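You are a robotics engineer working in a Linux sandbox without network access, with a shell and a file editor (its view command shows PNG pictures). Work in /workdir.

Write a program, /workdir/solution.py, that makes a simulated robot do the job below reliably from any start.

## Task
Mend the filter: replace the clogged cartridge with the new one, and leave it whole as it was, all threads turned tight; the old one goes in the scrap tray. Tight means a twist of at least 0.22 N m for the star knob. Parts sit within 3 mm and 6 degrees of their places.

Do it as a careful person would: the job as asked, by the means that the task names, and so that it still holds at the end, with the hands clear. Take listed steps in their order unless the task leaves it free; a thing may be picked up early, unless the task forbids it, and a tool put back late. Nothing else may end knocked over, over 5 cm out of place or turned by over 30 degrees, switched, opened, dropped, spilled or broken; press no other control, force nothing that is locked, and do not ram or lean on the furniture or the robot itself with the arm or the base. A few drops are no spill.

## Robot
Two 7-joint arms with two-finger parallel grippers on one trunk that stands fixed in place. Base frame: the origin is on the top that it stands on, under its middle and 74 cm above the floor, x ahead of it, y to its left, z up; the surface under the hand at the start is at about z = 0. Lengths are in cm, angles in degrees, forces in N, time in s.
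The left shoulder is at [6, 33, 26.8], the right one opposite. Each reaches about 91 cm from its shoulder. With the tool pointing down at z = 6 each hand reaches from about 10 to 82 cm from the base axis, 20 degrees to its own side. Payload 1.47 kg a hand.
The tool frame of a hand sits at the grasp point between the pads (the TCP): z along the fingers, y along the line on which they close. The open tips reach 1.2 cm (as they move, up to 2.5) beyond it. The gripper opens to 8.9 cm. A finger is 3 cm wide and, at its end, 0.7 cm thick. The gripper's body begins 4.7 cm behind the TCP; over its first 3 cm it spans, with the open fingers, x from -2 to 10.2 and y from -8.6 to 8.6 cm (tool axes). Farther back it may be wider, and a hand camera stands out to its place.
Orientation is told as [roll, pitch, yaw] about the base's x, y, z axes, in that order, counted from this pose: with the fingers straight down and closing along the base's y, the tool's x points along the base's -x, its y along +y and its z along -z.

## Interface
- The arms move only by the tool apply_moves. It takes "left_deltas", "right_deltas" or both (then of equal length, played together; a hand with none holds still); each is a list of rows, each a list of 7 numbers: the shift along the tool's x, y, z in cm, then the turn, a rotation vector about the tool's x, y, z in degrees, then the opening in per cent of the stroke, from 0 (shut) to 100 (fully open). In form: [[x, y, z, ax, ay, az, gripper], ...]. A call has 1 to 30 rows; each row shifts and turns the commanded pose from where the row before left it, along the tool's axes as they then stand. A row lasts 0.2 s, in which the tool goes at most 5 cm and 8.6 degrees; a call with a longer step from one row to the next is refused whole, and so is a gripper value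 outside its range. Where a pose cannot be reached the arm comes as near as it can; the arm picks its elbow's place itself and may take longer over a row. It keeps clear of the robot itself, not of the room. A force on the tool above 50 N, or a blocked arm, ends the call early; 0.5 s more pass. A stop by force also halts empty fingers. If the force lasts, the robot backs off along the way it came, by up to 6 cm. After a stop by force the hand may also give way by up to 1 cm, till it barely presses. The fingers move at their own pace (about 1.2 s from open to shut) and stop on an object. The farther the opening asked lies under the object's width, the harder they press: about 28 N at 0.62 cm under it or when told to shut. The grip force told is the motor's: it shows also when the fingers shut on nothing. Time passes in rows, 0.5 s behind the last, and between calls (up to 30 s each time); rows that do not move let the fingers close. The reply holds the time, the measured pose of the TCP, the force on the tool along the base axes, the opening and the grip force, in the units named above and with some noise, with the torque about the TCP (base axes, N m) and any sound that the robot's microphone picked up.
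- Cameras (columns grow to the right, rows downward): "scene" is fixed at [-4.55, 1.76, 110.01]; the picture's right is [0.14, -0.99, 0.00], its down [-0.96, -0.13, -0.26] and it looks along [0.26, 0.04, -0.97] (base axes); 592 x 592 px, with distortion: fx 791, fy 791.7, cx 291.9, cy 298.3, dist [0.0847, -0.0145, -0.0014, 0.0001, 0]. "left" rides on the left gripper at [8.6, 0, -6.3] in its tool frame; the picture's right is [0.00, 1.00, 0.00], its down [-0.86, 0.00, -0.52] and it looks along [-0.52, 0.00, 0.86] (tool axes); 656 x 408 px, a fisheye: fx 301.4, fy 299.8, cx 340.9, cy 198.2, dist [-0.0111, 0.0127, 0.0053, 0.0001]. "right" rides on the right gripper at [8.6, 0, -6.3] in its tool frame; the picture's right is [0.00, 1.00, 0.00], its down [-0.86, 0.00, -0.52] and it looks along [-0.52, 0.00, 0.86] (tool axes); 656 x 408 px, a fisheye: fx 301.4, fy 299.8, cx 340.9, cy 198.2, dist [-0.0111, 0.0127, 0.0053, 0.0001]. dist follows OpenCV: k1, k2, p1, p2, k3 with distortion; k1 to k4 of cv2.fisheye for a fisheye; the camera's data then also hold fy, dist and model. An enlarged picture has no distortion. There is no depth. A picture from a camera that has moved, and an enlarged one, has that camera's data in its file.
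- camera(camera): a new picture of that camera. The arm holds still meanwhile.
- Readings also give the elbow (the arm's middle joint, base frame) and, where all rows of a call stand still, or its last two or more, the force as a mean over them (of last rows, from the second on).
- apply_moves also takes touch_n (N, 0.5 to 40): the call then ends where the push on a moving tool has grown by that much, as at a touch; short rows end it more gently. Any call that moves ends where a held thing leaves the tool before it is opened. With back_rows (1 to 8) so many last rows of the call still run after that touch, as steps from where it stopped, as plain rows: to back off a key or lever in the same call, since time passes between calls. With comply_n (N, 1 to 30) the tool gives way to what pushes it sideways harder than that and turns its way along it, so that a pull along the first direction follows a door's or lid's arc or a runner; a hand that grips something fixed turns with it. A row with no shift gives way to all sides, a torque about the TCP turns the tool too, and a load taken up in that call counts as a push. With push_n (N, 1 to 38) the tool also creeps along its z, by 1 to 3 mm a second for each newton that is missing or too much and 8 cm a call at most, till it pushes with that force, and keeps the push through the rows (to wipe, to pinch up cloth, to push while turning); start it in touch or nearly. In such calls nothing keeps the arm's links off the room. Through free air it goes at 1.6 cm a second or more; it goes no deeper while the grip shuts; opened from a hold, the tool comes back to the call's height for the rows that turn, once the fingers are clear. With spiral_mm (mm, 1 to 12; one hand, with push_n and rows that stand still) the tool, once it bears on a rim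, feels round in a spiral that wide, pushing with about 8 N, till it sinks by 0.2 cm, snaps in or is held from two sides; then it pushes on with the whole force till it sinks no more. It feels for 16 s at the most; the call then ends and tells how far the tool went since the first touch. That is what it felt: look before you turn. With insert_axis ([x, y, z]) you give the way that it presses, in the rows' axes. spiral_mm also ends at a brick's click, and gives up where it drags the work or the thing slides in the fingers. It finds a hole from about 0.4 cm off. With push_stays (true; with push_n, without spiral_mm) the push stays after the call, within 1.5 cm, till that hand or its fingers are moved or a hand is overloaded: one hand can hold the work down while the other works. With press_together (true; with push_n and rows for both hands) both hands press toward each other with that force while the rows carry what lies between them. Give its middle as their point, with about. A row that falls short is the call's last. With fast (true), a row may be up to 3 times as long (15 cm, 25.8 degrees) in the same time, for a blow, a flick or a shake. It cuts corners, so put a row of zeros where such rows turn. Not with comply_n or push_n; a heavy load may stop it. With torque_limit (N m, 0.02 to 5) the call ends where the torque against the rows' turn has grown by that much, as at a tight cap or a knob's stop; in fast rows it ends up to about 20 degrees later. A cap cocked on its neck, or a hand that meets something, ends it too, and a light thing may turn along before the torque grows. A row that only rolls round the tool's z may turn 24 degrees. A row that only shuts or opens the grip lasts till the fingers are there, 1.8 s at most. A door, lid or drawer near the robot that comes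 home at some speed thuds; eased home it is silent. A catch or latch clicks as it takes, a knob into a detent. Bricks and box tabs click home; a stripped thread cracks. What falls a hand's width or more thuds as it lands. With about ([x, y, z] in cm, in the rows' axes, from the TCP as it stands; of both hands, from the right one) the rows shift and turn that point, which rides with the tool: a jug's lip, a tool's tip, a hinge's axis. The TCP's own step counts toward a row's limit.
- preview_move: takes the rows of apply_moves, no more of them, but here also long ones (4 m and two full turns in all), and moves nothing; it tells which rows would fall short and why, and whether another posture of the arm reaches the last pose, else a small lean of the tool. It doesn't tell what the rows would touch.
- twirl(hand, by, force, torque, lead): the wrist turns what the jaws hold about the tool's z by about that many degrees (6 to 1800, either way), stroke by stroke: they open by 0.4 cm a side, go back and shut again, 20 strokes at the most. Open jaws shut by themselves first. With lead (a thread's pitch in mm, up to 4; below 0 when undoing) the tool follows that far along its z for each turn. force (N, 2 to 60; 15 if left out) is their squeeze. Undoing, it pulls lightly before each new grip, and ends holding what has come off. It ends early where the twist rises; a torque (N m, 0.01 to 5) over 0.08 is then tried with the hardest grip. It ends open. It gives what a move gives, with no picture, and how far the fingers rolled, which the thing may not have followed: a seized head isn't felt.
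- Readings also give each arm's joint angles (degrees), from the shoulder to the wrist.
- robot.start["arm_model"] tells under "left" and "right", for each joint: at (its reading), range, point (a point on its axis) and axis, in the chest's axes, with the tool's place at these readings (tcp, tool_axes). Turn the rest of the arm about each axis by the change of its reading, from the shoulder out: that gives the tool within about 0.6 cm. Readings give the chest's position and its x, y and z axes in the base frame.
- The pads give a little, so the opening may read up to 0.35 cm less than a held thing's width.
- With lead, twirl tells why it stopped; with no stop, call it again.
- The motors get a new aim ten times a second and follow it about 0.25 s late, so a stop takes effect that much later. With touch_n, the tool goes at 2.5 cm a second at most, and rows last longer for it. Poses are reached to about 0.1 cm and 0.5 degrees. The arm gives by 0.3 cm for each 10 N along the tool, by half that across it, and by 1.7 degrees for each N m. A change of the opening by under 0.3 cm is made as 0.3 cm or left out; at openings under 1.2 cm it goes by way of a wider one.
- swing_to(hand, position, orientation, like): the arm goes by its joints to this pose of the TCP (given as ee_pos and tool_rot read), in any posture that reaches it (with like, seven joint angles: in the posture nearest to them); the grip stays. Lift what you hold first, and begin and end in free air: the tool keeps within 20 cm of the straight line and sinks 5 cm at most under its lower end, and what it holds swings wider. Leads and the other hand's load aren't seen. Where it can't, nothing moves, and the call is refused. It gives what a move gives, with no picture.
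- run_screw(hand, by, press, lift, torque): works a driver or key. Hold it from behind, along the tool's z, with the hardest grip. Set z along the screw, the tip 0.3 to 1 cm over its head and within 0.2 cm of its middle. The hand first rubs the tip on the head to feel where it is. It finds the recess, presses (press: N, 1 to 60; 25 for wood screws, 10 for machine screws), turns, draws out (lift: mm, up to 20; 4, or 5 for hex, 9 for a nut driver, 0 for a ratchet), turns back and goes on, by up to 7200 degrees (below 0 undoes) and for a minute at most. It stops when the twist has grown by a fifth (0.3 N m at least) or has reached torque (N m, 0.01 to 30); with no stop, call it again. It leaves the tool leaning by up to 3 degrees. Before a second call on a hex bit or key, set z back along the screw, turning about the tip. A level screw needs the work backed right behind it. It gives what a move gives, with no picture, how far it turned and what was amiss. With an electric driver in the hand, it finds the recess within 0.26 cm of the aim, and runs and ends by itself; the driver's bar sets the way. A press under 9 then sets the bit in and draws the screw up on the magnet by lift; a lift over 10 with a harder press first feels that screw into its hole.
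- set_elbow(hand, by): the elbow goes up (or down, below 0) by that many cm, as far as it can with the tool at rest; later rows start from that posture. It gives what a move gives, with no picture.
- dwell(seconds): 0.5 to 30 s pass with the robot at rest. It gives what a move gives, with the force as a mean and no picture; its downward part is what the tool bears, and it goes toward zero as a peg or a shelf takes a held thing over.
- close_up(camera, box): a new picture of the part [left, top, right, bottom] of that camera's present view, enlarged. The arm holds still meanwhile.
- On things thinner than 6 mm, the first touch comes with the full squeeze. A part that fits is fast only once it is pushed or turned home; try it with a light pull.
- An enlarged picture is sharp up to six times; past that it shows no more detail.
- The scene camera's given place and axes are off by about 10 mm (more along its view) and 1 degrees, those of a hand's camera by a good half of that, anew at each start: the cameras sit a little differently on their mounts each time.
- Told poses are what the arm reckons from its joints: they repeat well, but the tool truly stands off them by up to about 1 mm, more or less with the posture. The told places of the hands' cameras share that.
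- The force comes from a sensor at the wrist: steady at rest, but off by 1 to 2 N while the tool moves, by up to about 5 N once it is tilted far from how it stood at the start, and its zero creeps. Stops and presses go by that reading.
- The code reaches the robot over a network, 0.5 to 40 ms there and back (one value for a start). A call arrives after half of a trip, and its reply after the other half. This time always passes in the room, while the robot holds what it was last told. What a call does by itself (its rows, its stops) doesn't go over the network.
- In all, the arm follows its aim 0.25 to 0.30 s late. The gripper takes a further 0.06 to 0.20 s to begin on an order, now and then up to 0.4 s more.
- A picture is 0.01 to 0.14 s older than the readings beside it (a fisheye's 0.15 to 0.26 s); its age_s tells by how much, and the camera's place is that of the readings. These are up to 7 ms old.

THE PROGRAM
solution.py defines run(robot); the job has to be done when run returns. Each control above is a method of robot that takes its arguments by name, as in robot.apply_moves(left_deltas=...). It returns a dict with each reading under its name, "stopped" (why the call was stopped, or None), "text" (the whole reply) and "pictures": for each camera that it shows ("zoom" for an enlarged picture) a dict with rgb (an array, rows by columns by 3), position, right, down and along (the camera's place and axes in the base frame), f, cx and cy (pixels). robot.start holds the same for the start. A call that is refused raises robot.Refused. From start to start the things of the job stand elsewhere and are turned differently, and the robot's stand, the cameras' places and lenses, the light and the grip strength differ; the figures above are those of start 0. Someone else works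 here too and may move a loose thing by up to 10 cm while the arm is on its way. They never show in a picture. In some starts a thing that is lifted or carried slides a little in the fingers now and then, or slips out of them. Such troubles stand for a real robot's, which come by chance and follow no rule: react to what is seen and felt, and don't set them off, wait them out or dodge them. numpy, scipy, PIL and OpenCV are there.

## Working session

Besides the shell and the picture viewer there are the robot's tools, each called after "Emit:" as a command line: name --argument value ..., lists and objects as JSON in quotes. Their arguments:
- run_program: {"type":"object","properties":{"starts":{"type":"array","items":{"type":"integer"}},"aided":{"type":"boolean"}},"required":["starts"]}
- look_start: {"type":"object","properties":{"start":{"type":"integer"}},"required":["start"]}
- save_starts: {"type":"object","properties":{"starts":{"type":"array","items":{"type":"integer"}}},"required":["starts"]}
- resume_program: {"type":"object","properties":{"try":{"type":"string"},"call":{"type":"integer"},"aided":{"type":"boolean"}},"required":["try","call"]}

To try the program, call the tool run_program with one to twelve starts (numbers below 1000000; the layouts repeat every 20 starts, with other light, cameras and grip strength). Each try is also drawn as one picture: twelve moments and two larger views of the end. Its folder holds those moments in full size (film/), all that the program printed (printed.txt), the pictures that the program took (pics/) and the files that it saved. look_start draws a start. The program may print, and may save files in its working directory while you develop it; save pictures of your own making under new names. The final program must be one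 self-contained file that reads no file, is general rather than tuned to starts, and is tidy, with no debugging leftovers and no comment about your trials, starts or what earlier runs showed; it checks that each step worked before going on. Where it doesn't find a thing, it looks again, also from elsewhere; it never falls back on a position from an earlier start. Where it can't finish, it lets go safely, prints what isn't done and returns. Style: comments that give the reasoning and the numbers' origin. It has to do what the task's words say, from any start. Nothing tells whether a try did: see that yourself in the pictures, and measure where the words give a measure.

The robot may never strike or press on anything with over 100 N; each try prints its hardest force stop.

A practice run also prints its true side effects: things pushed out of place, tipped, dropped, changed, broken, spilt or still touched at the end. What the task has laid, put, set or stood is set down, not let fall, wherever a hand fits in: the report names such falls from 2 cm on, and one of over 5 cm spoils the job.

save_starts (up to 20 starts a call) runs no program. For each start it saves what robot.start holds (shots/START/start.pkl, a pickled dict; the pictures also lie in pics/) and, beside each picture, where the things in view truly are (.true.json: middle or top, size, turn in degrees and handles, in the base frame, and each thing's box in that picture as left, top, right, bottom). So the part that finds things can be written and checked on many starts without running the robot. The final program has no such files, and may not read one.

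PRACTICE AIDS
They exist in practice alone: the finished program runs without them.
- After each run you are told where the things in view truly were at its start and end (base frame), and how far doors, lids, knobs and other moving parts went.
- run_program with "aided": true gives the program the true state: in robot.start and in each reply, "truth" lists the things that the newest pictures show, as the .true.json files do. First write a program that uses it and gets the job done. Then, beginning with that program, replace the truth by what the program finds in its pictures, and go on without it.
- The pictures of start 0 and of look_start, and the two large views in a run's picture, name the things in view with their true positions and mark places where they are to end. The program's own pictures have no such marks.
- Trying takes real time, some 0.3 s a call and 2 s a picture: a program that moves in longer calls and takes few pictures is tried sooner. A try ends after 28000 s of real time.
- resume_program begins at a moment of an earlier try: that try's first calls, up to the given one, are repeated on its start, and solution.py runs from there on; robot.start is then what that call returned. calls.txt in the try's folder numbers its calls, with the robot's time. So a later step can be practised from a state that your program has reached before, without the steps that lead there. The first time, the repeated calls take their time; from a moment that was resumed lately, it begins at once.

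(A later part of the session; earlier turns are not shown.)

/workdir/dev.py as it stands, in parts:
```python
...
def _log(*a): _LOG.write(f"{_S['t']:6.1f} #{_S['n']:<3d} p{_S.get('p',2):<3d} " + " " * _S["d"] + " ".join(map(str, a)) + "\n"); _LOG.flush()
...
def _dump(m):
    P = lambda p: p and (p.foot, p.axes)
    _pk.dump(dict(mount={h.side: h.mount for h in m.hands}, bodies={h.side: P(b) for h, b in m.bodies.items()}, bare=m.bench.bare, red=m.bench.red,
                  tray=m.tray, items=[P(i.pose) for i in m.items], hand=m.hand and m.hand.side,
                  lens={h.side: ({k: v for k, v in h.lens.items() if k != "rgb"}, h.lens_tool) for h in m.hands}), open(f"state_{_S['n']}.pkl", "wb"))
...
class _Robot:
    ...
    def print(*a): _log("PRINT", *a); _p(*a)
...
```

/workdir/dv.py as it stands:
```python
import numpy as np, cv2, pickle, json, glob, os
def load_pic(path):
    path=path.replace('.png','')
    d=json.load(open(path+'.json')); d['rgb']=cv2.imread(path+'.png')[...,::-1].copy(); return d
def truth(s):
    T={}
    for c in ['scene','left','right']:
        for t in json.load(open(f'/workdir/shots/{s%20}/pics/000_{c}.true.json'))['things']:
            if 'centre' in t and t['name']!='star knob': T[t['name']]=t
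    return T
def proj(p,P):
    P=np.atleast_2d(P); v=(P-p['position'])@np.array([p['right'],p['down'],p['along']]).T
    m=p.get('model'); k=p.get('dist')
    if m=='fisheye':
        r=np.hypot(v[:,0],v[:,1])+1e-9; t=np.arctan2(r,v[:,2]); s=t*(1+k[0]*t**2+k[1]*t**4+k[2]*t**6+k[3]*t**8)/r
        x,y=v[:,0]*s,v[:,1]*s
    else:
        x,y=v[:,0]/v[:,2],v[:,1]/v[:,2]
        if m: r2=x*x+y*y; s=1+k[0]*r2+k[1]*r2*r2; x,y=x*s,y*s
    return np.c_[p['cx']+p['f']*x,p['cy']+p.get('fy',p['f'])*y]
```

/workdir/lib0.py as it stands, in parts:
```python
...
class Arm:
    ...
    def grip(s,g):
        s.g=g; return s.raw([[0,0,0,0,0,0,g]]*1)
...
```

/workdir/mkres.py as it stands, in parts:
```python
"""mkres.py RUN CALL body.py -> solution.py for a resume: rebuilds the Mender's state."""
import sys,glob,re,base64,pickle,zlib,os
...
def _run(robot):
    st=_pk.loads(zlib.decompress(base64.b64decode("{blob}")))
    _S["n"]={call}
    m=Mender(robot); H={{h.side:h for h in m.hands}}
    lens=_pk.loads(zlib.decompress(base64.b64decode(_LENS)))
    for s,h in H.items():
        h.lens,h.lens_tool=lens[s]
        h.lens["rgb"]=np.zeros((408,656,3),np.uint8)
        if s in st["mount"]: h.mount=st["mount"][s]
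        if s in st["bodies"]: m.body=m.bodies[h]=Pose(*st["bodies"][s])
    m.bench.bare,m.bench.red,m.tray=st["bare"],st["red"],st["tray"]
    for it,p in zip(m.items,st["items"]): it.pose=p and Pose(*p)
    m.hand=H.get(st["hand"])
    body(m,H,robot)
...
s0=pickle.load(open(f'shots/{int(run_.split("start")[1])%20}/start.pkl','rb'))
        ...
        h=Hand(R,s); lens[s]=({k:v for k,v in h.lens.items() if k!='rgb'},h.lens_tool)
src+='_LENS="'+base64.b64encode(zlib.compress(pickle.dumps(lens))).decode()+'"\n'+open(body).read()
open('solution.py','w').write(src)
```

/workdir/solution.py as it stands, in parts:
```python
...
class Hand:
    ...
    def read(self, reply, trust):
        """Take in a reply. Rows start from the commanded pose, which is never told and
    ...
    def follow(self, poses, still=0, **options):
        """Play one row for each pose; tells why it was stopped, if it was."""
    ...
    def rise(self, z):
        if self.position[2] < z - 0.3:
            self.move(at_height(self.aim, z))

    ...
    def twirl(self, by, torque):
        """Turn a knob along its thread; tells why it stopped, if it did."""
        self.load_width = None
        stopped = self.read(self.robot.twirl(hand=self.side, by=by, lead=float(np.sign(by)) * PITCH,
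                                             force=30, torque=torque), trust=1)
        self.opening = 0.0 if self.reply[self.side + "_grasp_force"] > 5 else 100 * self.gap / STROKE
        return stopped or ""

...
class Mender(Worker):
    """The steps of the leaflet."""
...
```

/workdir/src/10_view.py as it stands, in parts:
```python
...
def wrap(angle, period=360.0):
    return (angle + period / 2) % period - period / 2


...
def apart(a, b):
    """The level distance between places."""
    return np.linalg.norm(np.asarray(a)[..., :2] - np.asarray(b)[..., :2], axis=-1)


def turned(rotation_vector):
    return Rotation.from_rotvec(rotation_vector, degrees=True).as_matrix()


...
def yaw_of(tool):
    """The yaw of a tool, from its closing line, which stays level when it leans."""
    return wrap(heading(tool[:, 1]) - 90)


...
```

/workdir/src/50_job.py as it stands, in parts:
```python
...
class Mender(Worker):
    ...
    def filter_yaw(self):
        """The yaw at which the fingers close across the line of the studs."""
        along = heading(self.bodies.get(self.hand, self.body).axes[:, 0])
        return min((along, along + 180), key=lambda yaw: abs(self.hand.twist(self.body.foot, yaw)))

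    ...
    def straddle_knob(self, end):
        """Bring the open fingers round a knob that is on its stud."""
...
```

```bash
cd /workdir && cat src/50_job.py
```

```text
# --------------------------------------------------------------------------
# Finding, taking and putting down
# --------------------------------------------------------------------------

@dataclass(eq=False)
class Item:
    """One loose part, with where it last stood."""
    name: str
    kind: Kind
    pose: Pose = None


class Worker:
    """The robot at the bench. One hand works at a time while the other waits aside."""

    def __init__(self, robot):
        self.robot = robot
        self.hands = [Hand(robot, side) for side in ("left", "right")]
        self.hand = None    # the hand at work
        self.load = None    # the item that it holds
        self.held = None    # that item's pose in the tool's axes
        self.bench = Bench()
        self.body = None    # the filter's bolted body; its x runs through the studs
        self.items = []
        self.tray = None    # a place well inside the tray

    # Getting about

    def park(self, hand):
        """Out to its own side and high up, clear of the bench and the other arm."""
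        position = at_height(hand.shoulder + 32 * direction(75 * np.sign(hand.shoulder[1])), 38)
        hand.rise(SURVEY)
        hand.swing(position, tool_down(hand.yaw_for(position, 0)))

    def use(self, hand):
        if self.hand not in (None, hand):
            self.park(self.hand)
        self.hand = hand
        return hand

    def nearest_hand(self, place):
        return min(self.hands, key=lambda hand: apart(hand.shoulder, place))

    def heights(self, without=None):
        return self.bench.heights(self.body, [item for item in self.items if item.pose
                                              and item not in (without, self.load)])

    def go(self, position, tool):
        """Travel to above a place, with the fingers or the load clear of all on the way."""
        hang, reach = (self.held.foot[2], self.load.kind.reach) if self.load else (0, 2)
        tallest = self.bench.tallest(self.heights(), self.hand.position, position, reach + 2)
        self.hand.travel(position, tool, max(CARRY, tallest + hang + 2.5))

    def tools(self, position, yaws, leans, item):
        """The ways that the hand can stand at a place, best first: clear of things,
        upright, and with the last joint near its middle."""
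        hand, heights = self.hand, self.heights(without=item)
        if yaws is None:
            yaws = [hand.yaw_for(position, twist) for twist in spread(140, 20)]
        options = [(20 * self.bench.crowding(heights, position, tool_down(yaw, lean)) + abs(lean) / 3
                    + abs(hand.twist(position, yaw)) / 100, yaw, lean)
                   for yaw, lean in product(yaws, leans) if abs(hand.twist(position, yaw)) < 160]
        for _, yaw, lean in sorted(options):
            if hand.posture(position, tool_down(yaw, lean)) is not None:
                yield tool_down(yaw, lean)

    # Finding

    def confirm(self, item, guess, reach=1.2, rise=0.0):
        """Look closely whether an item stands near a guess; if so, note where exactly."""
        view = self.hand.look_closely(item.kind.box(guess, reach + 0.5))
        pose, score = fit_standing(view, item.kind, guess, reach, rise)
        if score > item.kind.sure:
            item.pose = pose
        return score > item.kind.sure

    def glance(self):
        """A picture, which also adds to what is known of the bench."""
        view = self.hand.look()
        self.bench.survey(view)
        return view

    def spot(self, item, view, z, rise=0.0):
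        """Check the likeliest places in a picture for an item that stands on height z."""
        twins = [other.pose.foot for other in self.items
                 if other is not item and other.kind is item.kind and other.pose]
        places = [place for place in sightings(view, item.kind, z)
                  if all(apart(place, twin) > 2.5 for twin in twins)]
        axes = item.pose.axes if item.pose else np.eye(3)
        return any(self.confirm(item, Pose(place, axes), rise=rise) for place in places[:3])

    def lookouts(self, leads):
        """Pictures from above each lead and then from all over the bench, each from three
        sides. A hand with a load keeps to its own side."""
        sweep = [hand.shoulder + radius * direction(angle * np.sign(hand.shoulder[1]))
                 for hand in self.hands for angle, radius in ((-35, 35), (-20, 55), (25, 45))]
        for lead in [*leads, *sweep]:
            hand = self.hand if self.load else self.use(self.nearest_hand(lead))
            radius = np.clip(apart(lead, hand.shoulder), 25, 58)
            position = at_height(hand.shoulder + radius * direction(hand.bearing(lead)), SURVEY)
            for twist in (0, 120, -120):
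                hand.travel(position, tool_down(hand.yaw_for(position, twist)), SURVEY)
                yield self.glance()

    def search(self, item, leads, z=0.0, rise=0.0):
        if not any(self.spot(item, view, z, rise) for view in self.lookouts(leads)):
            raise Trouble(f"{item.name} is nowhere to be seen")

    def spot_tray(self, view):
        """Note a place in the tray if the picture shows it: in its middle, or toward the
        robot where it stands far off. Half its width is 7.5 cm."""
        room = self.bench.tray_room(view)
        ease = np.max([hand.ease(self.bench.plan.places) for hand in self.hands], axis=0)
        if room.max() < 5:
            return False
        score = np.where(room > 4.4, room + np.minimum(ease, 2), -np.inf)
        self.tray = at_height(self.bench.plan.places.reshape(-1, 2)[score.argmax()], TRAY_FLOOR)
        return True

    def search_tray(self, leads):
        if not any(self.spot_tray(view) for view in self.lookouts(leads)):
            raise Trouble("the scrap tray is nowhere to be seen")

    # Taking

    def take_hold(self, item):
        """Note that the shut fingers hold an item that was at its pose."""
        self.load, self.hand.load_width = item, item.kind.width
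        self.held = item.pose.seen_from(self.hand.position, self.hand.tool)

    def let_go(self):
        """Open round the load and go up to where the camera sees it well."""
        hand, item = self.hand, self.load
        item.pose = Pose(self.load_pose().foot, turned(UP * heading(self.load_pose().axes[:, 0])))
        self.load = hand.load_width = None
        hand.grip(item.kind.width + SPARE)
        hand.rise(hand.position[2] + HOVER)

    def load_pose(self):
        return self.held.carried_by(self.hand.position, self.hand.tool)

    def check_load(self):
        """Measure how the load sits in the fingers now, since it may have slid."""
        hand, kind = self.hand, self.load.kind
        guess = self.load_pose()
        lower = Pose(guess.foot + 2 * hand.tool[:, 2], guess.axes)
        view = hand.look_closely(np.r_[kind.box(guess, 0.8), kind.box(lower, 0.8)])
        pose, score = fit_held(view, kind, guess, hand.tool)
        if score > kind.sure:
            self.held = pose.seen_from(hand.position, hand.tool)
        return score > kind.sure

    def pick(self, item, hand=None, yaw=None):
        """Take an item from where it stands, looking at it afresh on the way down."""
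        kind = item.kind
        for attempt in range(6):
            hand = self.use(hand or self.nearest_hand(item.pose.foot))
            spin, z = heading(item.pose.axes[:, 0]), item.pose.foot[2]
            yaws = [yaw] if yaw is not None else [spin, spin + 180] if kind is COVER else None
            grasp = item.pose(UP * kind.hold)
            tool = next(self.tools(grasp, yaws, (0, -15, 15, 30), item), None)
            if tool is None:
                raise Trouble(f"{item.name} is out of reach")
            self.go(grasp + UP * HOVER, tool)
            hand.grip(kind.width + SPARE)
            hand.feel_down(grasp[2] + HOVER, BRISK)
            if not self.confirm(item, item.pose):
                self.search(item, [item.pose.foot])
                hand = yaw = None
                continue
            hand.settle(item.pose(UP * (kind.hold + HOVER)), tool)
            if not hand.feel_down(grasp[2], BRISK) and self.confirm(item, item.pose, reach=0.6):
                hand.settle(item.pose(UP * kind.hold), tool)
                hand.grip(0)
                if abs(hand.gap - kind.width) < 0.3:
                    self.take_hold(item)
                    hand.move(hand.aim + UP * 3, step=0.5)
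                    return
                hand.grip(kind.width + SPARE)
            hand.rise(grasp[2] + HOVER)
        raise Trouble(f"{item.name} cannot be gripped")

    # Putting down

    def upright_lean(self):
        """The lean of the tool at which the load stands upright."""
        x, _, z = self.held.axes[:, 2]
        return np.degrees(np.arctan2(x, -z))

    def tool_for(self, place, yaw):
        """The tool pose that stands the load's foot on a place. For the cover, yaw is that
        of its ears."""
        lean = self.upright_lean()
        if self.load.kind is COVER:
            yaw = yaw - wrap(heading(tool_down(0, lean) @ self.held.axes[:, 0]), 180)
        tool = tool_down(yaw, lean)
        return place - tool @ self.held.foot, tool

    def lower(self, place, yaw, clear):
        """Line the load up over a place with its foot at the height clear, and lower it till
        it touches. Tells how far above the place it came to rest."""
        hand = self.hand
        hand.settle(*self.tool_for(at_height(place, clear), yaw))
        touched = hand.feel_down(self.tool_for(place, yaw)[0][2] - 0.5, GENTLE)
        self.check_load()
        return self.load_pose().foot[2] - place[2] if touched else np.inf

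    def approach(self, place, yaw, clear):
        """Carry the load over a place, and bring its foot down near the height clear."""
        self.go(*self.tool_for(at_height(place, clear), yaw))
        self.check_load()
        self.hand.move(*self.tool_for(at_height(place, self.load_pose().foot[2]), yaw), step=1.0)
        self.hand.feel_down(self.tool_for(at_height(place, clear), yaw)[0][2], BRISK)

    def free_yaw(self, place):
        """The yaw at which the hand has most room to stand its load on a place."""
        position = place + UP * self.load.kind.hold
        tool = next(self.tools(position, None, [self.upright_lean()], self.load), None)
        if tool is None:
            raise Trouble(f"there is no way to put {self.load.name} down")
        return yaw_of(tool)

    def stand(self, place, yaw):
        """Stand the load on a level place that it is over, and see that it stands there."""
        item = self.load
        self.check_load()
        if abs(self.lower(place, yaw, place[2] + 2)) > 0.5:
            return False
        self.let_go()
        if not self.confirm(item, Pose(at_height(item.pose.foot, place[2]), item.pose.axes)):
            self.search(item, [place])
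        return True

    def set_aside(self, hands=()):
        """Stand the load on bare bench near the filter, where these hands reach it too. The
        hand sweeps a circle of 13 cm; more room than that is of no use."""
        places, refused = self.bench.plan.places, []
        for _ in range(4):
            heights = self.heights()
            score = (np.minimum(self.bench.room(heights > FILTER_TOP) - 15, 0)
                     + np.minimum(self.bench.room(heights > 0) - 7 - self.load.kind.reach / 2, 0)
                     - 0.1 * apart(places, self.body.foot))
            for hand in (self.hand, *hands):
                score += 3 * np.minimum(hand.ease(places) - 6, 0)
            for centre, radius in [((0, 0), 22), *((hand.shoulder, 26) for hand in self.hands), *refused]:
                score += 3 * np.minimum(apart(places, centre) - radius, 0)
            place = at_height(places.reshape(-1, 2)[score.argmax()], 0)
            yaw = self.free_yaw(place)
            self.go(*self.tool_for(place, yaw))
            view, near = self.glance(), apart(places, place) < 4.5
            foreign = view.from_above(view.colours["pale"] + view.colours["red"], self.bench.plan, 0)
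            if foreign[near].mean() < 0.1:
                self.approach(place, yaw, 3)
                if self.stand(place, yaw):
                    return
            refused.append((place, 8))
        raise Trouble(f"there is no free place for {self.load.name}")

    def bring(self, item, put):
        """Have put set an item in its place, taking the item up anew where it has slipped
        out, or where put found it badly held and set it aside."""
        for _ in range(6):
            try:
                if self.load is not item:
                    self.pick(item)
                if put():
                    return
            except Slipped:
                self.load = None
                fell_from = self.hand.position
                self.hand.grip(STROKE)
                self.search(item, [fell_from])
        raise Trouble(f"{item.name} will not go in its place")


# --------------------------------------------------------------------------
# The job
# --------------------------------------------------------------------------

class Mender(Worker):
    """The steps of the leaflet."""

    def __init__(self, robot):
        super().__init__(robot)
        self.cover = Item("the cover", COVER)
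        self.old = Item("the clogged cartridge", OLD)
        self.new = Item("the new cartridge", NEW)
        self.knobs = {end: Item("a star knob", KNOB) for end in (-1, 1)}
        self.items = [self.cover, self.old, self.new, *self.knobs.values()]
        self.bodies = {}  # the filter's body as each hand reckons it

    def steps(self):
        return [("find the filter, the new cartridge and the tray", self.look_round),
                ("take the first knob off", lambda: self.take_knob_off(-1)),
                ("take the second knob off", lambda: self.take_knob_off(1)),
                ("take the cover off", self.take_cover_off),
                ("put the clogged cartridge in the tray", self.scrap_old),
                ("seat the new cartridge", self.seat_new),
                ("put the cover on", self.put_cover_on),
                ("screw the first knob on", lambda: self.screw_knob_on(1)),
                ("screw the second knob on", lambda: self.screw_knob_on(-1)),
                ("check that both knobs are tight", self.check_knobs)]

    # Where the filter is

    def on_filter(self, end, z):
        """A point on the filter's axis (end 0) or on a stud's, as the working hand reckons."""
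        return self.bodies.get(self.hand, self.body)([end * STUD, 0, z])

    def filter_yaw(self):
        """The yaw at which the fingers close across the line of the studs."""
        along = heading(self.bodies.get(self.hand, self.body).axes[:, 0])
        return min((along, along + 180), key=lambda yaw: abs(self.hand.twist(self.body.foot, yaw)))

    def look_round(self):
        leads = sightings(View(self.robot.start["pictures"]["scene"]), COVER, COVER_SEAT)[:1]
        for hand in self.hands:
            self.park(hand)
        scene = View(self.robot.camera(camera="scene")["pictures"]["scene"])
        # The scene camera is off by up to 3 cm, so it only tells where to look.
        self.search(self.cover, sightings(scene, COVER, COVER_SEAT)[:1] + leads, COVER_SEAT, rise=1.5)
        self.body = Pose(at_height(self.cover.pose.foot, 0), self.cover.pose.axes)
        first = self.hand
        for hand in sorted(self.hands, key=lambda hand: hand is not first):
            if hand is first or hand.ease(self.body.foot) > STUD:
                self.use(hand)
                self.calibrate()
                self.survey()
        self.cover.pose = Pose(self.on_filter(0, COVER_SEAT), self.body.axes)
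        if not self.new.pose:
            self.search(self.new, sightings(scene, NEW, 0)[:2])
        if self.tray is None:
            self.search_tray([])

    def survey(self):
        """From over the filter, look all round for bare bench, the tray and the new cartridge."""
        hand, position = self.hand, self.on_filter(0, SURVEY)
        for twist in (-135, -45, 45, 135):
            hand.travel(position, tool_down(hand.yaw_for(position, twist)), SURVEY)
            view = self.glance()
            self.spot_tray(view)
            if not self.new.pose:
                self.spot(self.new, view, 0)

    def calibrate(self):
        """Find how the camera sits on its hand, and where the filter is, from the knobs as
        they show from several sides and heights. The camera's told place is off by up to
        1.5 cm, and the parts have to meet within about 1 mm."""
        hand, marks = self.hand, []

        def body_at(values):
            return Pose([*values[6:8], 0], turned(UP * values[8]))

        def misses(values):
            rows = []
            for picture, end, pixel in marks:
                view, top = View(picture, values[:6]), body_at(values)([end * STUD, 0, FILTER_TOP])
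                rows.append((view.project(top) - pixel) * np.linalg.norm(top - view.position) / picture["f"])
            return np.array(rows)

        first = np.r_[hand.mount, self.body.foot[:2], heading(self.body.axes[:, 0])]
        doubt = np.array([1, 1, 1, 0.7, 0.7, 0.7, 3, 3, 5])
        values = first
        for shift in (0, 25):
            stations = [(0, 27, 20), (0, 20, 125), (0, 24, -40), (0, 20, -135), (-1, 19, None), (1, 19, None)]
            for over, z, twist in stations:
                position = self.on_filter(over, z + shift / 10)
                yaw = self.filter_yaw() if twist is None else hand.yaw_for(position, twist + shift)
                hand.travel(position, tool_down(yaw), SURVEY if not marks else position[2])
                hand.move(position)
                guesses = {end: Pose(self.on_filter(end, KNOB_SEAT)) for end in ([over] if over else [-1, 1])}
                view = hand.look_closely(np.concatenate([KNOB.box(guess, 1.8) for guess in guesses.values()]))
                for end, guess in guesses.items():
                    pose, score = fit_standing(view, KNOB, guess, reach=1.8, rise=2)
                    if score > 0.6:
                        marks.append((view.picture, end, view.project(pose(UP * KNOB.height))))
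                values = least_squares(lambda v: np.r_[misses(v).ravel() / 0.02, (v - first) / doubt],
                                       values, loss="soft_l1", x_scale=doubt).x
                hand.mount, self.bodies[hand] = values[:6], body_at(values)
            if len(marks) >= 8 and np.quantile(np.abs(misses(values)), 0.85) < 0.06:
                self.body = self.bodies[hand]
                return
        raise Trouble("the filter's knobs cannot be measured")

    def filter_hand(self, other_place=None):
        """Of the hands that reach the filter, the nearest to it or to another place."""
        place = self.body.foot if other_place is None else other_place
        return min(self.bodies, key=lambda hand: apart(hand.shoulder, place))

    # Taking apart

    def straddle_knob(self, end):
        """Bring the open fingers round a knob that is on its stud."""
        hand, knob = self.use(self.filter_hand()), self.knobs[end]
        tool, hover = tool_down(self.filter_yaw()), self.on_filter(end, KNOB_SEAT + KNOB.hold + HOVER)
        self.go(hover, tool)
        hand.grip(KNOB.width + 1.6)
        hand.settle(hover, tool)
        if not self.confirm(knob, Pose(self.on_filter(end, KNOB_SEAT)), reach=0.3, rise=1):
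            raise Trouble("a knob is not on its stud")
        grasp = self.on_filter(end, knob.pose.foot[2] + KNOB.hold)
        if hand.feel_down(grasp[2], BRISK):
            raise Trouble("something is in the way of the fingers at a knob")
        hand.settle(grasp, tool)

    def unscrew(self, end):
        """The thread is six turns long, and one call makes two or three."""
        self.straddle_knob(end)
        hand, knob = self.hand, self.knobs[end]
        if not any("come off" in hand.twirl(-1800, torque=0.8) for _ in range(6)):
            raise Trouble("a knob does not come off")
        knob.pose = Pose(hand.position - UP * KNOB.hold)
        self.take_hold(knob)

    def take_knob_off(self, end):
        self.unscrew(end)
        self.bring(self.knobs[end], lambda: self.set_aside() or True)

    def take_cover_off(self):
        self.use(self.filter_hand())
        self.cover.pose = Pose(self.on_filter(0, COVER_SEAT), turned(UP * self.filter_yaw()))
        self.pick(self.cover, self.hand, self.filter_yaw())
        self.bring(self.cover, lambda: self.set_aside() or True)

    def scrap_old(self):
        self.use(self.filter_hand(self.tray))
        self.old.pose = Pose(self.on_filter(0, CARTRIDGE_SEAT))
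        self.pick(self.old, self.hand, self.filter_yaw())
        self.bring(self.old, self.put_in_tray)

    def put_in_tray(self):
        """The tray may have been moved, so it is looked at twice on the way down."""
        def room_at(view, place):
            return self.bench.under(self.bench.tray_room(view), place[None])[0]

        place = self.tray
        yaw = self.free_yaw(place)
        self.go(*self.tool_for(place, yaw))
        view = self.glance()
        if not self.spot_tray(view):
            self.search_tray([place])
        if apart(place, self.tray) > 3:
            return False
        place = self.tray
        self.approach(place, yaw, TRAY_RIM + 3)
        if room_at(self.glance(), place) < 3 or not self.stand(place, yaw):
            return False
        self.hand.rise(CARRY)
        return room_at(self.glance(), self.old.pose.foot) > OLD.reach

    # Putting together

    def well_held(self):
        """Whether the load sits square enough in the fingers to be fitted."""
        kind = self.load.kind
        off_centre = abs(self.held(UP * kind.hold)[0])
        return (abs(self.upright_lean()) < (2.5 if kind is KNOB else 6)
                and off_centre < (0.15 if kind is KNOB else 0.8)
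                and self.held.foot[2] - kind.hold < (0.7 if kind is KNOB else 1.3))

    def fit_load(self, end, seat, clear):
        """Lower the load onto the filter till its foot is at the height seat. It is lined up
        at the height clear. One that is badly held is set aside, to be taken anew."""
        hand, near = self.hand, self.filter_hand()
        if hand in self.bodies and abs(self.upright_lean()) < 6:
            place, yaw = self.on_filter(end, seat), self.filter_yaw()
            self.approach(place, yaw, clear)
            for attempt in range(4):
                if not (self.check_load() and self.well_held()):
                    break
                short = self.lower(place, yaw, clear)
                if 0.25 < short < np.inf and attempt:
                    hand.follow([(hand.aim, hand.aim_tool)], still=2, push_n=8, spiral_mm=3)
                    self.check_load()
                    short = self.load_pose().foot[2] - seat
                if abs(short) < 0.25:
                    return True
                hand.rise(self.tool_for(at_height(place, clear), yaw)[0][2])
        self.set_aside([near])
        return False

    def fit_part(self, item, seat, clear):
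        if not self.fit_load(0, seat, clear):
            return False
        self.let_go()
        place = self.on_filter(0, seat)
        if not self.confirm(item, Pose(place, item.pose.axes), reach=0.3, rise=1):
            self.search(item, [place])
        return np.linalg.norm(item.pose.foot - place) < 0.3

    def seat_new(self):
        self.bring(self.new, lambda: self.fit_part(self.new, CARTRIDGE_SEAT, CARTRIDGE_SEAT + 3.5))

    def put_cover_on(self):
        self.bring(self.cover, lambda: self.fit_part(self.cover, COVER_SEAT, CARTRIDGE_SEAT + NEW.height + 1.5))

    def tighten(self):
        return any("torque asked for" in self.hand.twirl(1800, TIGHT) for _ in range(6))

    def knob_is_home(self, end):
        self.hand.rise(KNOB_SEAT + KNOB.hold + HOVER)
        knob, place = self.knobs[end], self.on_filter(end, KNOB_SEAT)
        return (self.confirm(knob, Pose(place), reach=0.3, rise=1)
                and np.linalg.norm(knob.pose.foot - place) < 0.25)

    def screw_knob_on(self, end):
        def put():
            if not self.fit_load(end, THREAD_START, STUD_TOP + 1.5):
                return False
            self.load = None
            if self.tighten() and self.knob_is_home(end):
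                return True
            self.unscrew(end)
            return False

        self.bring(self.knobs[end], put)

    def check_knobs(self):
        """Drawing one ear down can slacken the other, so the first knob is tried again."""
        self.straddle_knob(1)
        if not (self.tighten() and self.knob_is_home(1)):
            raise Trouble("a knob does not get tight")

    def stand_back(self):
        """Leave nothing in the hand, and the hand clear of the bench."""
        if self.load:
            with suppress(Trouble, Slipped, self.robot.Refused):
                self.set_aside()
        if self.hand:
            with suppress(Trouble, Slipped, self.robot.Refused):
                self.park(self.hand)


def run(robot):
    mender = Mender(robot)
    steps = mender.steps()
    try:
        while steps:
            steps[0][1]()
            steps.pop(0)
    except (Trouble, robot.Refused) as trouble:
        print(f"Stopped: {trouble}. Not done: " + "; ".join(name for name, _ in steps) + ".")
    mender.stand_back()
```

Emit:
resume_program --try "014_start0" --call 409 --aided true

```text
start 0: the program crashed; ended at 997 s after 0 calls; force stops 0; side effects: rinse knob1 is still touched; picture: runs/015_start0/film.png
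truly, at the start (base frame, cm): cartridge middle [34.2, 32.8, 3.2], turned 28.0 degrees; filter cover middle [29.0, 12.0, 7.7], turned -90.0 degrees; star knob middle [29.0, 18.2, 12.0], turned -90.0 degrees; star knob middle [29.0, 5.8, 12.0], turned -90.0 degrees; clogged cartridge middle [29.0, 12.0, 6.2], turned -90.0 degrees; scrap tray top [21.6, -13.9, 0.4], turned -72.0 degrees; leaflet middle [54.5, 0.7, 13.3], turned -73.0 degrees; scrap tray middle [21.6, -13.9, 1.5], turned -72.0 degrees
truly, at the end (base frame, cm): cartridge middle [29.0, 12.0, 6.2], turned -61.0 degrees; filter cover middle [29.0, 12.0, 7.7], turned -90.0 degrees; star knob middle [44.9, 33.0, 1.5], turned -179.0 degrees; star knob middle [29.0, 5.8, 12.7], turned 89.0 degrees; clogged cartridge middle [21.2, -13.0, 3.6], turned -130.0 degrees; scrap tray middle [21.6, -13.9, 1.5], turned -72.0 degrees; leaflet middle [54.5, 0.7, 13.3], turned -73.0 degrees; white strainer block middle [25.5, -80.5, 0.7], turned -90.0 degrees
Traceback (most recent call last):
  File "solution.py", line 1295, in run
    try: _run(_Robot(robot))
         ~~~~^^^^^^^^^^^^^^^
  File "solution.py", line 1304, in _run
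    m=Mender(robot); H={h.side:h for h in m.hands}
  File "solution.py", line 964, in __init__
    super().__init__(robot)
    ~~~~~~~~~~~~~~~~^^^^^^^
  File "solution.py", line 698, in __init__
    self.hands = [Hand(robot, side) for side in ("left", "right")]
                  ~~~~^^^^^^^^^^^^^
  File "solution.py", line 489, in __init__
    self.lens = robot.start["pictures"][side]
                ~~~~~~~~~~~~~~~~~~~~~~~^^^^^^
KeyError: 'left'
```

```bash
cd /workdir && python - <<'E'
s=open('mkres.py').read()
s=s.replace('''    m=Mender(robot); H={{h.side:h for h in m.hands}}
    lens=_pk.loads(zlib.decompress(base64.b64decode(_LENS)))
''','''    lens=_pk.loads(zlib.decompress(base64.b64decode(_LENS)))
    robot.start=dict(robot.start); robot.start["pictures"]={{s:lens[s][0] for s in lens}}
    if "arm_model" not in robot.start: robot.start["arm_model"]=_pk.loads(zlib.decompress(base64.b64decode(_ARM)))
    m=Mender(robot); H={{h.side:h for h in m.hands}}
''')
s=s.replace('''src+='_LENS="''','''src+='_ARM="'+base64.b64encode(zlib.compress(pickle.dumps(st.get('arm',s0['arm_model'])))).decode()+'"\\n'
src+='_LENS="''')
open('mkres.py','w').write(s)
s=open('dev.py').read()
s=s.replace("tray=m.tray, items","arm=m.robot.start['arm_model'], tray=m.tray, items")
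open('dev.py','w').write(s)
E
python mkres.py 014_start0 409 e1.py && tail -45 solution.py | cut -c1-200
```

```text
        _log(traceback.format_exc()); raise
    _log("END cpu", _time.process_time())

import base64,zlib
def _run(robot):
    st=_pk.loads(zlib.decompress(base64.b64decode("eJzt3T1oE2EYB/CkSVr8AAsW6eQmRIdiB0GhktAOKUYCdo6UpLmaQPPh9TKkKLjUWjjs0FdQVyeX4tjtpCKIWBcFEVy66tAu3YR6H21tmrvc13PvpfT/H5omd/f8nve9y3EcPfok/kJqRvQ8Zkk5U
    _S["n"]=409
    lens=_pk.loads(zlib.decompress(base64.b64decode(_LENS)))
    robot.start=dict(robot.start); robot.start["pictures"]={s:lens[s][0] for s in lens}
    if "arm_model" not in robot.start: robot.start["arm_model"]=_pk.loads(zlib.decompress(base64.b64decode(_ARM)))
    m=Mender(robot); H={h.side:h for h in m.hands}
    for s,h in H.items():
        h.lens,h.lens_tool=lens[s]
        h.lens["rgb"]=np.zeros((408,656,3),np.uint8)
        if s in st["mount"]: h.mount=st["mount"][s]
        if s in st["bodies"]: m.body=m.bodies[h]=Pose(*st["bodies"][s])
    m.bench.bare,m.bench.red,m.tray=st["bare"],st["red"],st["tray"]
    for it,p in zip(m.items,st["items"]): it.pose=p and Pose(*p)
    m.hand=H.get(st["hand"])
    body(m,H,robot)
_ARM="eJxrYJm6lo0BDGqnaPSw5KSmlUwBsZgSS6bETtFwPxCmtyPwdau8+wEdCyAtt8PdwURPpOqh+zp3h0iPr4f6YzTdHYRjNEAsd4dw9nVAOQ93h+gjICUiqT2sRYl56akgo8CmpT4A2+XuAGWkgkVjGaCisQ1IotjVcsDUpi0gqDb8AEytAz61QFcW5GfmlcBc6S
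_LENS="eJxrYJkqw8oABrVTNHpYclLTSqaAWBwF+cWZJZn5eVN6xPJKcwsq9eKT84tS9XJLc0oyE4uKEiun9PDEF6Um5+cVlxSVJpdMmTylhxWsckoPe14KRMnkKd4MrVOcGZOmtE8JmqLhzejN3Dolg72HNaWksiAVpIUpzWJKZwdElrmH0WaKn5+f138gABPeDCVTk
def curve(m,h,sign,n,tag):
    h.grip(0); o=[]
    for i in range(n):
        h.follow([(h.aim,h.aim_tool@turned([0,0,sign*3]))],still=2)
        o.append((round(wrap(yaw_of(h.tool)-m.filter_yaw())),h.reply['left_ft_torque'][2]))
        if sign>0 and abs(o[-1][1])>0.4: break
    _log(tag,o); h.grip(5)
def body(m,H,robot):
    h=m.hand=H['left']; h.opening=0
    def tw(t):
        tot=0
        for _ in range(6):
            s=h.twirl(1800,t); tot+=h.reply['fingers rolled']
            if s: break
        _log('TOTAL',t,tot,[(x['name'][:8],x['foot_top_z'],x['tilt']) for x in h.reply.get('truth',[]) if 'knob' in x['name'] or 'cover' in x['name']])
    tw(0.05); m.knob_is_home(1)
    m.knobs[-1].pose=Pose([45,33,0]); m.pick(m.knobs[-1]); m.fit_load(-1,THREAD_START,STUD_TOP+1.5); m.load=None
    tw(0.05); m.knob_is_home(-1)
    for e,t in((1,0.15),(-1,0.15),(1,0.35),(-1,0.35),(1,0.35)):
        if not(e==1 and t==0.15) or True: m.straddle_knob(e)
        tw(t); m.knob_is_home(e)
    for e in(1,-1):
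        m.straddle_knob(e); curve(m,h,-1,14,'undo'); h.rise(22)
```

Emit:
resume_program --try "014_start0" --call 409 --aided true

```text
start 0: the program ran to its end; ended at 1681 s after 178 calls; force stops 0; side effects: none; picture: runs/016_start0/film.png
truly, at the start (base frame, cm): cartridge middle [34.2, 32.8, 3.2], turned 28.0 degrees; filter cover middle [29.0, 12.0, 7.7], turned -90.0 degrees; star knob middle [29.0, 18.2, 12.0], turned -90.0 degrees; star knob middle [29.0, 5.8, 12.0], turned -90.0 degrees; clogged cartridge middle [29.0, 12.0, 6.2], turned -90.0 degrees; scrap tray top [21.6, -13.9, 0.4], turned -72.0 degrees; leaflet middle [54.5, 0.7, 13.3], turned -73.0 degrees; scrap tray middle [21.6, -13.9, 1.5], turned -72.0 degrees
truly, at the end (base frame, cm): cartridge middle [29.0, 12.0, 6.2], turned -61.0 degrees; filter cover middle [29.0, 12.0, 7.7], turned -90.0 degrees; star knob middle [29.0, 18.2, 12.0], turned -159.0 degrees; star knob middle [29.0, 5.8, 12.0], turned 7.0 degrees; clogged cartridge middle [21.2, -13.0, 3.6], turned -130.0 degrees; scrap tray top [21.6, -13.9, 0.4], turned -72.0 degrees; leaflet middle [54.5, 0.7, 13.3], turned -73.0 degrees; scrap tray middle [21.6, -13.9, 1.5], turned -72.0 degrees; white strainer block middle [25.5, -80.5, 0.7], turned -90.0 degrees
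```

```bash
cd /workdir && grep -E "TOTAL|undo|twirl|knob_is_home" runs/016_start0/log.txt | cut -c1-420; cat runs/016_start0/printed.txt | head; grep -n "twirl" runs/016_start0/calls.txt | tail -30 | cut -c1-300
```

```text
1061.2 #410 p2   twirl(1800, 0.05) ->  [29.04, 5.76, 13.78] gap 5.04 rolled 840.0
1134.8 #411 p2   twirl(1800, 0.05) ->  [29.14, 5.78, 13.37] gap 5.04 rolled 900.0
1191.5 #412 p2   twirl(1800, 0.05) -> the twist at the wrist rose to the torque asked for [28.98, 5.77, 13.19] gap 5.04 rolled 479.0
1191.5 #412 p2   TOTAL 0.05 2219.0 [('filter c', [2.3, 13.0], 1), ('star kno', [0.0, 3.0], 0), ('star kno', [10.5, 13.5], 0)]
1193.8 #415 p3   knob_is_home(1) -> True 
1302.4 #446 p8   twirl(1800, 0.05) ->  [29.04, 18.15, 13.8] gap 5.04 rolled 691.0
1374.7 #447 p8   twirl(1800, 0.05) ->  [29.01, 18.16, 13.5] gap 5.04 rolled 900.0
1438.2 #448 p8   twirl(1800, 0.05) -> the twist at the wrist rose to the torque asked for [29.0, 18.18, 13.38] gap 5.04 rolled 279.0
1438.2 #448 p8   TOTAL 0.05 1870.0 [('filter c', [2.4, 13.0], 1), ('star kno', [10.6, 13.6], 0), ('star kno', [10.5, 13.5], 0)]
1440.5 #451 p9   knob_is_home(-1) -> True 
1468.0 #464 p10  twirl(1800, 0.15) -> the twist at the wrist rose to the torque asked for [29.01, 5.8, 13.32] gap 4.83 rolled 1.0
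1468.0 #464 p10  TOTAL 0.15 1.0 [('filter c', [2.4, 13.0], 1), ('star kno', [10.6, 13.6], 0), ('star kno', [10.5, 13.5], 0)]
1470.4 #467 p11  knob_is_home(1) -> True 
1500.6 #477 p12  twirl(1800, 0.15) -> the twist at the wrist rose to the torque asked for [29.02, 18.17, 13.45] gap 4.88 rolled 81.0
1500.6 #477 p12  TOTAL 0.15 81.0 [('filter c', [2.4, 13.0], 0), ('star kno', [10.6, 13.6], 0), ('star kno', [10.5, 13.5], 0)]
1502.9 #480 p13  knob_is_home(-1) -> True 
1533.2 #493 p14  twirl(1800, 0.35) -> the twist at the wrist rose to the torque asked for [28.98, 5.81, 13.29] gap 4.96 rolled 1.0
1533.2 #493 p14  TOTAL 0.35 1.0 [('filter c', [2.4, 13.0], 0), ('star kno', [10.6, 13.6], 0), ('star kno', [10.5, 13.5], 0)]
1535.6 #496 p15  knob_is_home(1) -> True 
1575.9 #506 p16  twirl(1800, 0.35) -> the twist at the wrist rose to the torque asked for [28.98, 18.2, 13.41] gap 4.96 rolled 152.0
1575.9 #506 p16  TOTAL 0.35 152.0 [('filter c', [2.4, 12.9], 0), ('star kno', [10.5, 13.5], 0), ('star kno', [10.5, 13.5], 0)]
1578.2 #509 p17  knob_is_home(-1) -> True 
1605.2 #521 p18  twirl(1800, 0.35) -> the twist at the wrist rose to the torque asked for [29.0, 5.77, 13.32] gap 4.96 rolled 10.0
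1605.2 #521 p18  TOTAL 0.35 10.0 [('filter c', [2.4, 12.9], 0), ('star kno', [10.5, 13.5], 0), ('star kno', [10.5, 13.5], 0)]
1607.6 #524 p19  knob_is_home(1) -> True 
1640.0 #552 p20  undo [(2, -0.24), (5, -0.23), (8, -0.05), (12, -0.27), (15, -0.14), (18, 0.06), (20, -0.34), (23, -0.27), (26, -0.58), (29, -0.35), (32, -0.44), (35, -0.4), (39, -0.35), (42, -0.1)]
1677.8 #584 p21  undo [(3, -0.13), (6, -0.14), (9, -0.11), (12, -0.18), (15, -0.05), (18, -0.12), (21, -0.09), (24, -0.11), (27, -0.1), (30, -0.11), (33, -0.02), (36, 0.02), (39, -0.14), (42, -0.08)]
116:116 273.6 s twirl
117:117 339.0 s twirl
118:118 385.8 s twirl
154:154 507.5 s twirl
155:155 572.0 s twirl
156:156 619.0 s twirl
410:410 1061.2 s twirl
411:411 1134.8 s twirl
412:412 1191.5 s twirl
446:446 1302.4 s twirl
447:447 1374.7 s twirl
448:448 1438.2 s twirl
464:464 1468.0 s twirl
477:477 1500.6 s twirl
493:493 1533.2 s twirl
506:506 1575.9 s twirl
521:521 1605.2 s twirl
```

```bash
cd /workdir && ls runs/016_start0 runs/016_start0/pics | head -50; python - <<'E'
import json
d=json.load(open('shots/0/pics/000_scene.true.json')) if __import__('os').path.exists('shots/0/pics/000_scene.true.json') else None
import glob
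print(glob.glob('shots/0/**/*',recursive=True))
print(json.dumps(d)[:3000])
E
```

```text
runs/016_start0:
calls.txt
film
film.png
log.txt
pics
printed.txt
solution.py
state_415.pkl
state_433.pkl

runs/016_start0/pics:
452_zoom.json
452_zoom.png
460_zoom.json
460_zoom.png
468_zoom.json
468_zoom.png
475_zoom.json
475_zoom.png
483_zoom.json
483_zoom.png
487_zoom.json
487_zoom.png
491_zoom.json
491_zoom.png
499_zoom.json
499_zoom.png
510_zoom.json
510_zoom.png
516_zoom.json
516_zoom.png
523_zoom.json
523_zoom.png
529_zoom.json
529_zoom.png
536_zoom.json
536_zoom.png
546_zoom.json
546_zoom.png
553_zoom.json
553_zoom.png
559_zoom.json
559_zoom.png
566_zoom.json
566_zoom.png
574_zoom.json
574_zoom.png
582_zoom.json
582_zoom.png
['shots/0/start.pkl', 'shots/0/pics', 'shots/0/pics/000_scene.png', 'shots/0/pics/000_left.json', 'shots/0/pics/000_left.png', 'shots/0/pics/000_scene.json', 'shots/0/pics/000_scene.true.json', 'shots/0/pics/000_right.true.json', 'shots/0/pics/000_right.png', 'shots/0/pics/000_left.true.json', 'shots/0/pics/000_right.json']
{"time_s": 0.0, "things": [{"name": "cartridge", "centre": [34.2, 32.8, 3.2], "size": [5.0, 5.0, 6.4], "yaw": 28.0, "tilt": 0, "foot_top_z": [0.0, 6.4], "box": [97, 180, 142, 229]}, {"name": "filter cover", "centre": [29.0, 12.0, 7.7], "size": [14.8, 7.4, 10.5], "yaw": -90.0, "tilt": 0, "foot_top_z": [2.4, 12.9], "box": [199, 213, 310, 281]}, {"name": "star knob", "centre": [29.0, 18.2, 12.0], "size": [3.4, 3.4, 3.0], "yaw": -90.0, "tilt": 0, "foot_top_z": [10.5, 13.5], "box": [192, 213, 221, 241]}, {"name": "star knob", "centre": [29.0, 5.8, 12.0], "size": [3.4, 3.4, 3.0], "yaw": -90.0, "tilt": 0, "foot_top_z": [10.5, 13.5], "box": [287, 225, 315, 253]}, {"name": "clogged cartridge", "centre": [29.0, 12.0, 6.2], "size": [5.0, 5.0,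 6.4], "yaw": -90.0, "tilt": 0, "foot_top_z": [3.0, 9.4], "box": [244, 261, 274, 273]}, {"name": "scrap tray", "top": [21.6, -13.9, 0.4], "size": [15.8, 13.8], "yaw": -72.0}, {"name": "leaflet", "centre": [54.5, 0.7, 13.3], "size": [42.0, 19.3, 26.5], "yaw": -73.0, "tilt": 0, "foot_top_z": [0.0, 26.5], "box": [190, -7, 525, 193]}, {"name": "scrap tray", "centre": [21.6, -13.9, 1.5], "size": [17.0, 15.0, 3.0], "yaw": -72.0, "tilt": 0, "foot_top_z": [0.0, 3.0], "box": [364, 269, 508, 396]}]}
```

```bash
cd /workdir && ls runs | tr '\n' ' '; grep -n -i "undo\|curve" runs/00*/printed.txt runs/01*/printed.txt 2>/dev/null | cut -c1-300 | head -20; ls v | tr '\n' ' '
```

```text
002_start0 003_start0 004_start0 005_start0 006_start0 007_start0 008_start0 009_start0 010_start2 011_start1 011_start2 011_start3 011_start4 011_start5 011_start7 012_start0 012_start10 012_start11 012_start13 012_start14 012_start15 012_start17 012_start18 012_start6 012_start9 013_start0 013_start1 013_start17 013_start18 014_start0 014_start1 014_start11 014_start18 014_start2 014_start3 014_start4 014_start5 014_start6 014_start7 014_start8 014_start9 015_start0 016_start0 a.png b.png m0.png m1.png m2.png m3.png 
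```

```bash
cd /workdir && cat > e2.py <<'E'
def tq(h,n=3):
    v=[]
    for _ in range(n):
        h.read(h.robot.dwell(seconds=0.5),trust=0); v.append(h.reply['left_ft_torque'][2])
    return round(np.mean(v),2),round(np.std(v),2)
def curve(m,h,sign,n,tag,d=3):
    z=tq(h); h.grip(0); o=[('open',z),('shut',tq(h),h.reply['left_grasp_force'])]
    for i in range(n):
        h.follow([(h.aim,h.aim_tool@turned([0,0,sign*d]))],still=1)
        t=tq(h)
        k=min([x for x in h.reply.get('truth',[]) if 'knob' in x['name']],key=lambda x:apart(x['centre'],h.position),default={'yaw':None})
        o.append((round(wrap(yaw_of(h.tool)-m.filter_yaw()),1),t[0],t[1],k['yaw']))
        if abs(t[0])>0.55: break
    _log(tag,str(o).replace('np.float64','')); h.grip(5)
def body(m,H,robot):
    h=m.hand=H['left']
    for e in(-1,1):
        m.straddle_knob(e); curve(m,h,1,10,'CURVE tighten %d'%e); h.rise(22)
    m.straddle_knob(-1); h.twirl(1800,0.35); _log('CURVE',h.reply['text'])
    h.rise(22)
    for e in(-1,1):
        m.straddle_knob(e); curve(m,h,-1,10,'CURVE undo %d'%e); h.rise(22)
E
cp runs/014_start0/log.txt /tmp/l; python mkres.py 016_start0 524 e2.py
```

```text
(no output)
```

Emit:
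resume_program --try "016_start0" --call 524 --aided true

```text
start 0: the program ran to its end; ended at 1890 s after 256 calls; force stops 0; side effects: none; picture: runs/017_start0/film.png
truly, at the start (base frame, cm): cartridge middle [34.2, 32.8, 3.2], turned 28.0 degrees; filter cover middle [29.0, 12.0, 7.7], turned -90.0 degrees; star knob middle [29.0, 18.2, 12.0], turned -90.0 degrees; star knob middle [29.0, 5.8, 12.0], turned -90.0 degrees; clogged cartridge middle [29.0, 12.0, 6.2], turned -90.0 degrees; scrap tray top [21.6, -13.9, 0.4], turned -72.0 degrees; leaflet middle [54.5, 0.7, 13.3], turned -73.0 degrees; scrap tray middle [21.6, -13.9, 1.5], turned -72.0 degrees
truly, at the end (base frame, cm): cartridge middle [29.0, 12.0, 6.2], turned -61.0 degrees; filter cover middle [29.0, 12.0, 7.7], turned -90.0 degrees; star knob middle [29.0, 18.2, 12.0], turned 164.0 degrees; star knob middle [29.0, 5.8, 12.0], turned 7.0 degrees; clogged cartridge middle [21.2, -13.0, 3.6], turned -130.0 degrees; scrap tray top [21.6, -13.9, 0.4], turned -72.0 degrees; leaflet middle [54.5, 0.7, 13.3], turned -73.0 degrees; scrap tray middle [21.6, -13.9, 1.5], turned -72.0 degrees; white strainer block middle [25.5, -80.5, 0.7], turned -90.0 degrees
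```

```bash
cd /workdir && grep -A14 -E "CURVE" runs/017_start0/log.txt | grep -v "fit_standing\|^--" | cut -c1-620
```

```text
1667.7 #582 p3   CURVE tighten -1 [('open', ((0.04), (0.0))), ('shut', ((0.01), (0.01)), 27.5), ((-2.9), (0.16), (0.03), 159.0), ((-5.6), (0.23), (0.02), 156.0), ((-8.9), (0.08), (0.07), 154.0), ((-11.9), (0.07), (0.12), 151.0), ((-14.8), (0.15), (0.13), 149.0), ((-18.0), (0.09), (0.06), 147.0), ((-21.1), (0.17), (0.14), 144.0), ((-23.7), (0.08), (0.13), 142.0), ((-26.6), (0.14), (0.12), 140.0), ((-29.7), (0.23), (0.09), 138.0)]
1682.9 #593 p4   feel_down(13.30, 0.50) -> False [29.07, 5.79, 13.29] gap 4.96 rolled 
1731.8 #642 p4   CURVE tighten 1 [('open', ((0.04), (0.0))), ('shut', ((-0.13), (0.09)), 27.3), ((-3.1), (0.0), (0.13), 5.0), ((-6.3), (0.03), (0.12), 5.0), ((-8.8), (0.28), (0.18), 5.0), ((-11.6), (0.34), (0.1), 5.0), ((-14.4), (0.45), (0.05), 5.0), ((-17.6), (0.44), (0.07), 5.0), ((-20.7), (0.25), (0.12), 5.0), ((-23.8), (0.34), (0.03), 5.0), ((-26.7), (0.18), (0.16), 5.0), ((-30.0), (0.16), (0.15), 5.0)]
1749.0 #656 p5   feel_down(13.38, 0.50) -> False [29.04, 18.18, 13.32] gap 5.04 rolled 
1762.8 #658 p5   twirl(1800, 0.35) -> the twist at the wrist rose to the torque asked for [28.99, 18.2, 13.29] gap 4.83 rolled 1.0
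1762.8 #658 p5   CURVE time: 1762.8
left_ee_pos: [28.99, 18.2, 13.29]
left_tool_rot: [0.1, 0.2, 89.8]
left_force: [-0.1, 0.0, 0.7]
left_mean force: [-0.09, 0.02, 0.7]
left_ft_torque: [-0.01, 0.0, 0.03]
left_finger_gap: 4.83
left_grasp_force: 0.1
left_joint angles: [39.0, -32.8, -6.9, 163.1, -4.6, 49.6, -54.0]
left_elbow: [-2.51, 40.69, 54.3]
right_ee_pos: [14.31, -63.92, 38.02]
right_tool_rot: [0.0, -0.1, 105.0]
right_force: [0.7, -0.8, 0.5]
right_mean force: [0.63, -0.83, 0.59]
right_ft_torque: [0.11, 0.08, 0.0]
1822.6 #716 p6   CURVE undo -1 [('open', ((0.04), (0.0))), ('shut', ((0.05), (0.03)), 27.7), ((3.0), (0.04), (0.09), 138.0), ((5.8), (0.01), (0.06), 140.0), ((8.9), (0.02), (0.08), 143.0), ((12.1), (-0.03), (0.05), 146.0), ((15.1), (-0.12), (0.07), 149.0), ((18.1), (0.03), (0.04), 152.0), ((21.2), (0.14), (0.05), 155.0), ((23.9), (0.06), (0.06), 158.0), ((27.0), (-0.04), (0.09), 161.0), ((30.1), (0.01), (0.02), 164.0)]
1837.9 #728 p7   feel_down(13.32, 0.50) -> False [29.08, 5.81, 13.29] gap 4.96 rolled 
1886.6 #777 p7   CURVE undo 1 [('open', ((0.04), (0.0))), ('shut', ((0.1), (0.06)), 28.0), ((2.5), (-0.2), (0.1), 5.0), ((6.0), (0.05), (0.09), 6.0), ((9.0), (-0.17), (0.04), 6.0), ((12.2), (0.01), (0.1), 6.0), ((14.8), (0.04), (0.11), 6.0), ((18.3), (0.1), (0.22), 6.0), ((20.8), (-0.02), (0.21), 6.0), ((23.6), (-0.14), (0.2), 7.0), ((26.5), (-0.11), (0.2), 7.0), ((29.6), (-0.1), (0.15), 7.0)]
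1890.1 #780 p7   END cpu 3.551338974
```

```bash
cd /workdir && python - <<'E'
s=open('e2.py').read()
s=s[:s.index('def body')]
s+='''
def ky(h):
    k=min([x for x in h.reply.get('truth',[]) if 'knob' in x['name']],key=lambda x:apart(x['centre'],h.position),default={'yaw':None,'foot_top_z':None})
    return k['yaw'],k['foot_top_z'],[(x['tilt'],x['foot_top_z']) for x in h.reply['truth'] if 'cover' in x['name']]
def body(m,H,robot):
    h=m.hand=H['left']
    m.straddle_knob(-1); _log('TW',ky(h))
    for t in (0.35,0.35,0.35,0.35,0.5,0.5,0.5,0.8,0.8,0.8,1.2,1.2):
        s=h.twirl(1800,t); _log('TW',t,h.reply['fingers rolled'],ky(h),s[:80])
    _log(h.reply['text'])
    h.rise(22)
    m.straddle_knob(-1); curve(m,h,1,8,'CURVE tighten'); h.rise(22)
    m.straddle_knob(-1); curve(m,h,-1,8,'CURVE undo'); h.rise(22)
'''
open('e3.py','w').write(s)
E
python mkres.py 016_start0 524 e3.py
```

```text
(no output)
```

Emit:
resume_program --try "016_start0" --call 524 --aided true

```text
start 0: the program ran to its end; ended at 2071 s after 132 calls; force stops 0; side effects: none; picture: runs/018_start0/film.png
truly, at the start (base frame, cm): cartridge middle [34.2, 32.8, 3.2], turned 28.0 degrees; filter cover middle [29.0, 12.0, 7.7], turned -90.0 degrees; star knob middle [29.0, 18.2, 12.0], turned -90.0 degrees; star knob middle [29.0, 5.8, 12.0], turned -90.0 degrees; clogged cartridge middle [29.0, 12.0, 6.2], turned -90.0 degrees; scrap tray top [21.6, -13.9, 0.4], turned -72.0 degrees; leaflet middle [54.5, 0.7, 13.3], turned -73.0 degrees; scrap tray middle [21.6, -13.9, 1.5], turned -72.0 degrees
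truly, at the end (base frame, cm): cartridge middle [29.0, 12.0, 6.2], turned -61.0 degrees; filter cover middle [29.0, 12.0, 7.7], turned -91.0 degrees; star knob middle [29.0, 18.2, 12.0], turned 99.0 degrees; star knob middle [29.0, 5.8, 12.0], turned 6.0 degrees; clogged cartridge middle [21.2, -13.0, 3.6], turned -130.0 degrees; scrap tray top [21.6, -13.9, 0.4], turned -72.0 degrees; leaflet middle [54.5, 0.7, 13.3], turned -73.0 degrees; scrap tray middle [21.6, -13.9, 1.5], turned -72.0 degrees; white strainer block middle [25.5, -80.5, 0.7], turned -90.0 degrees
```

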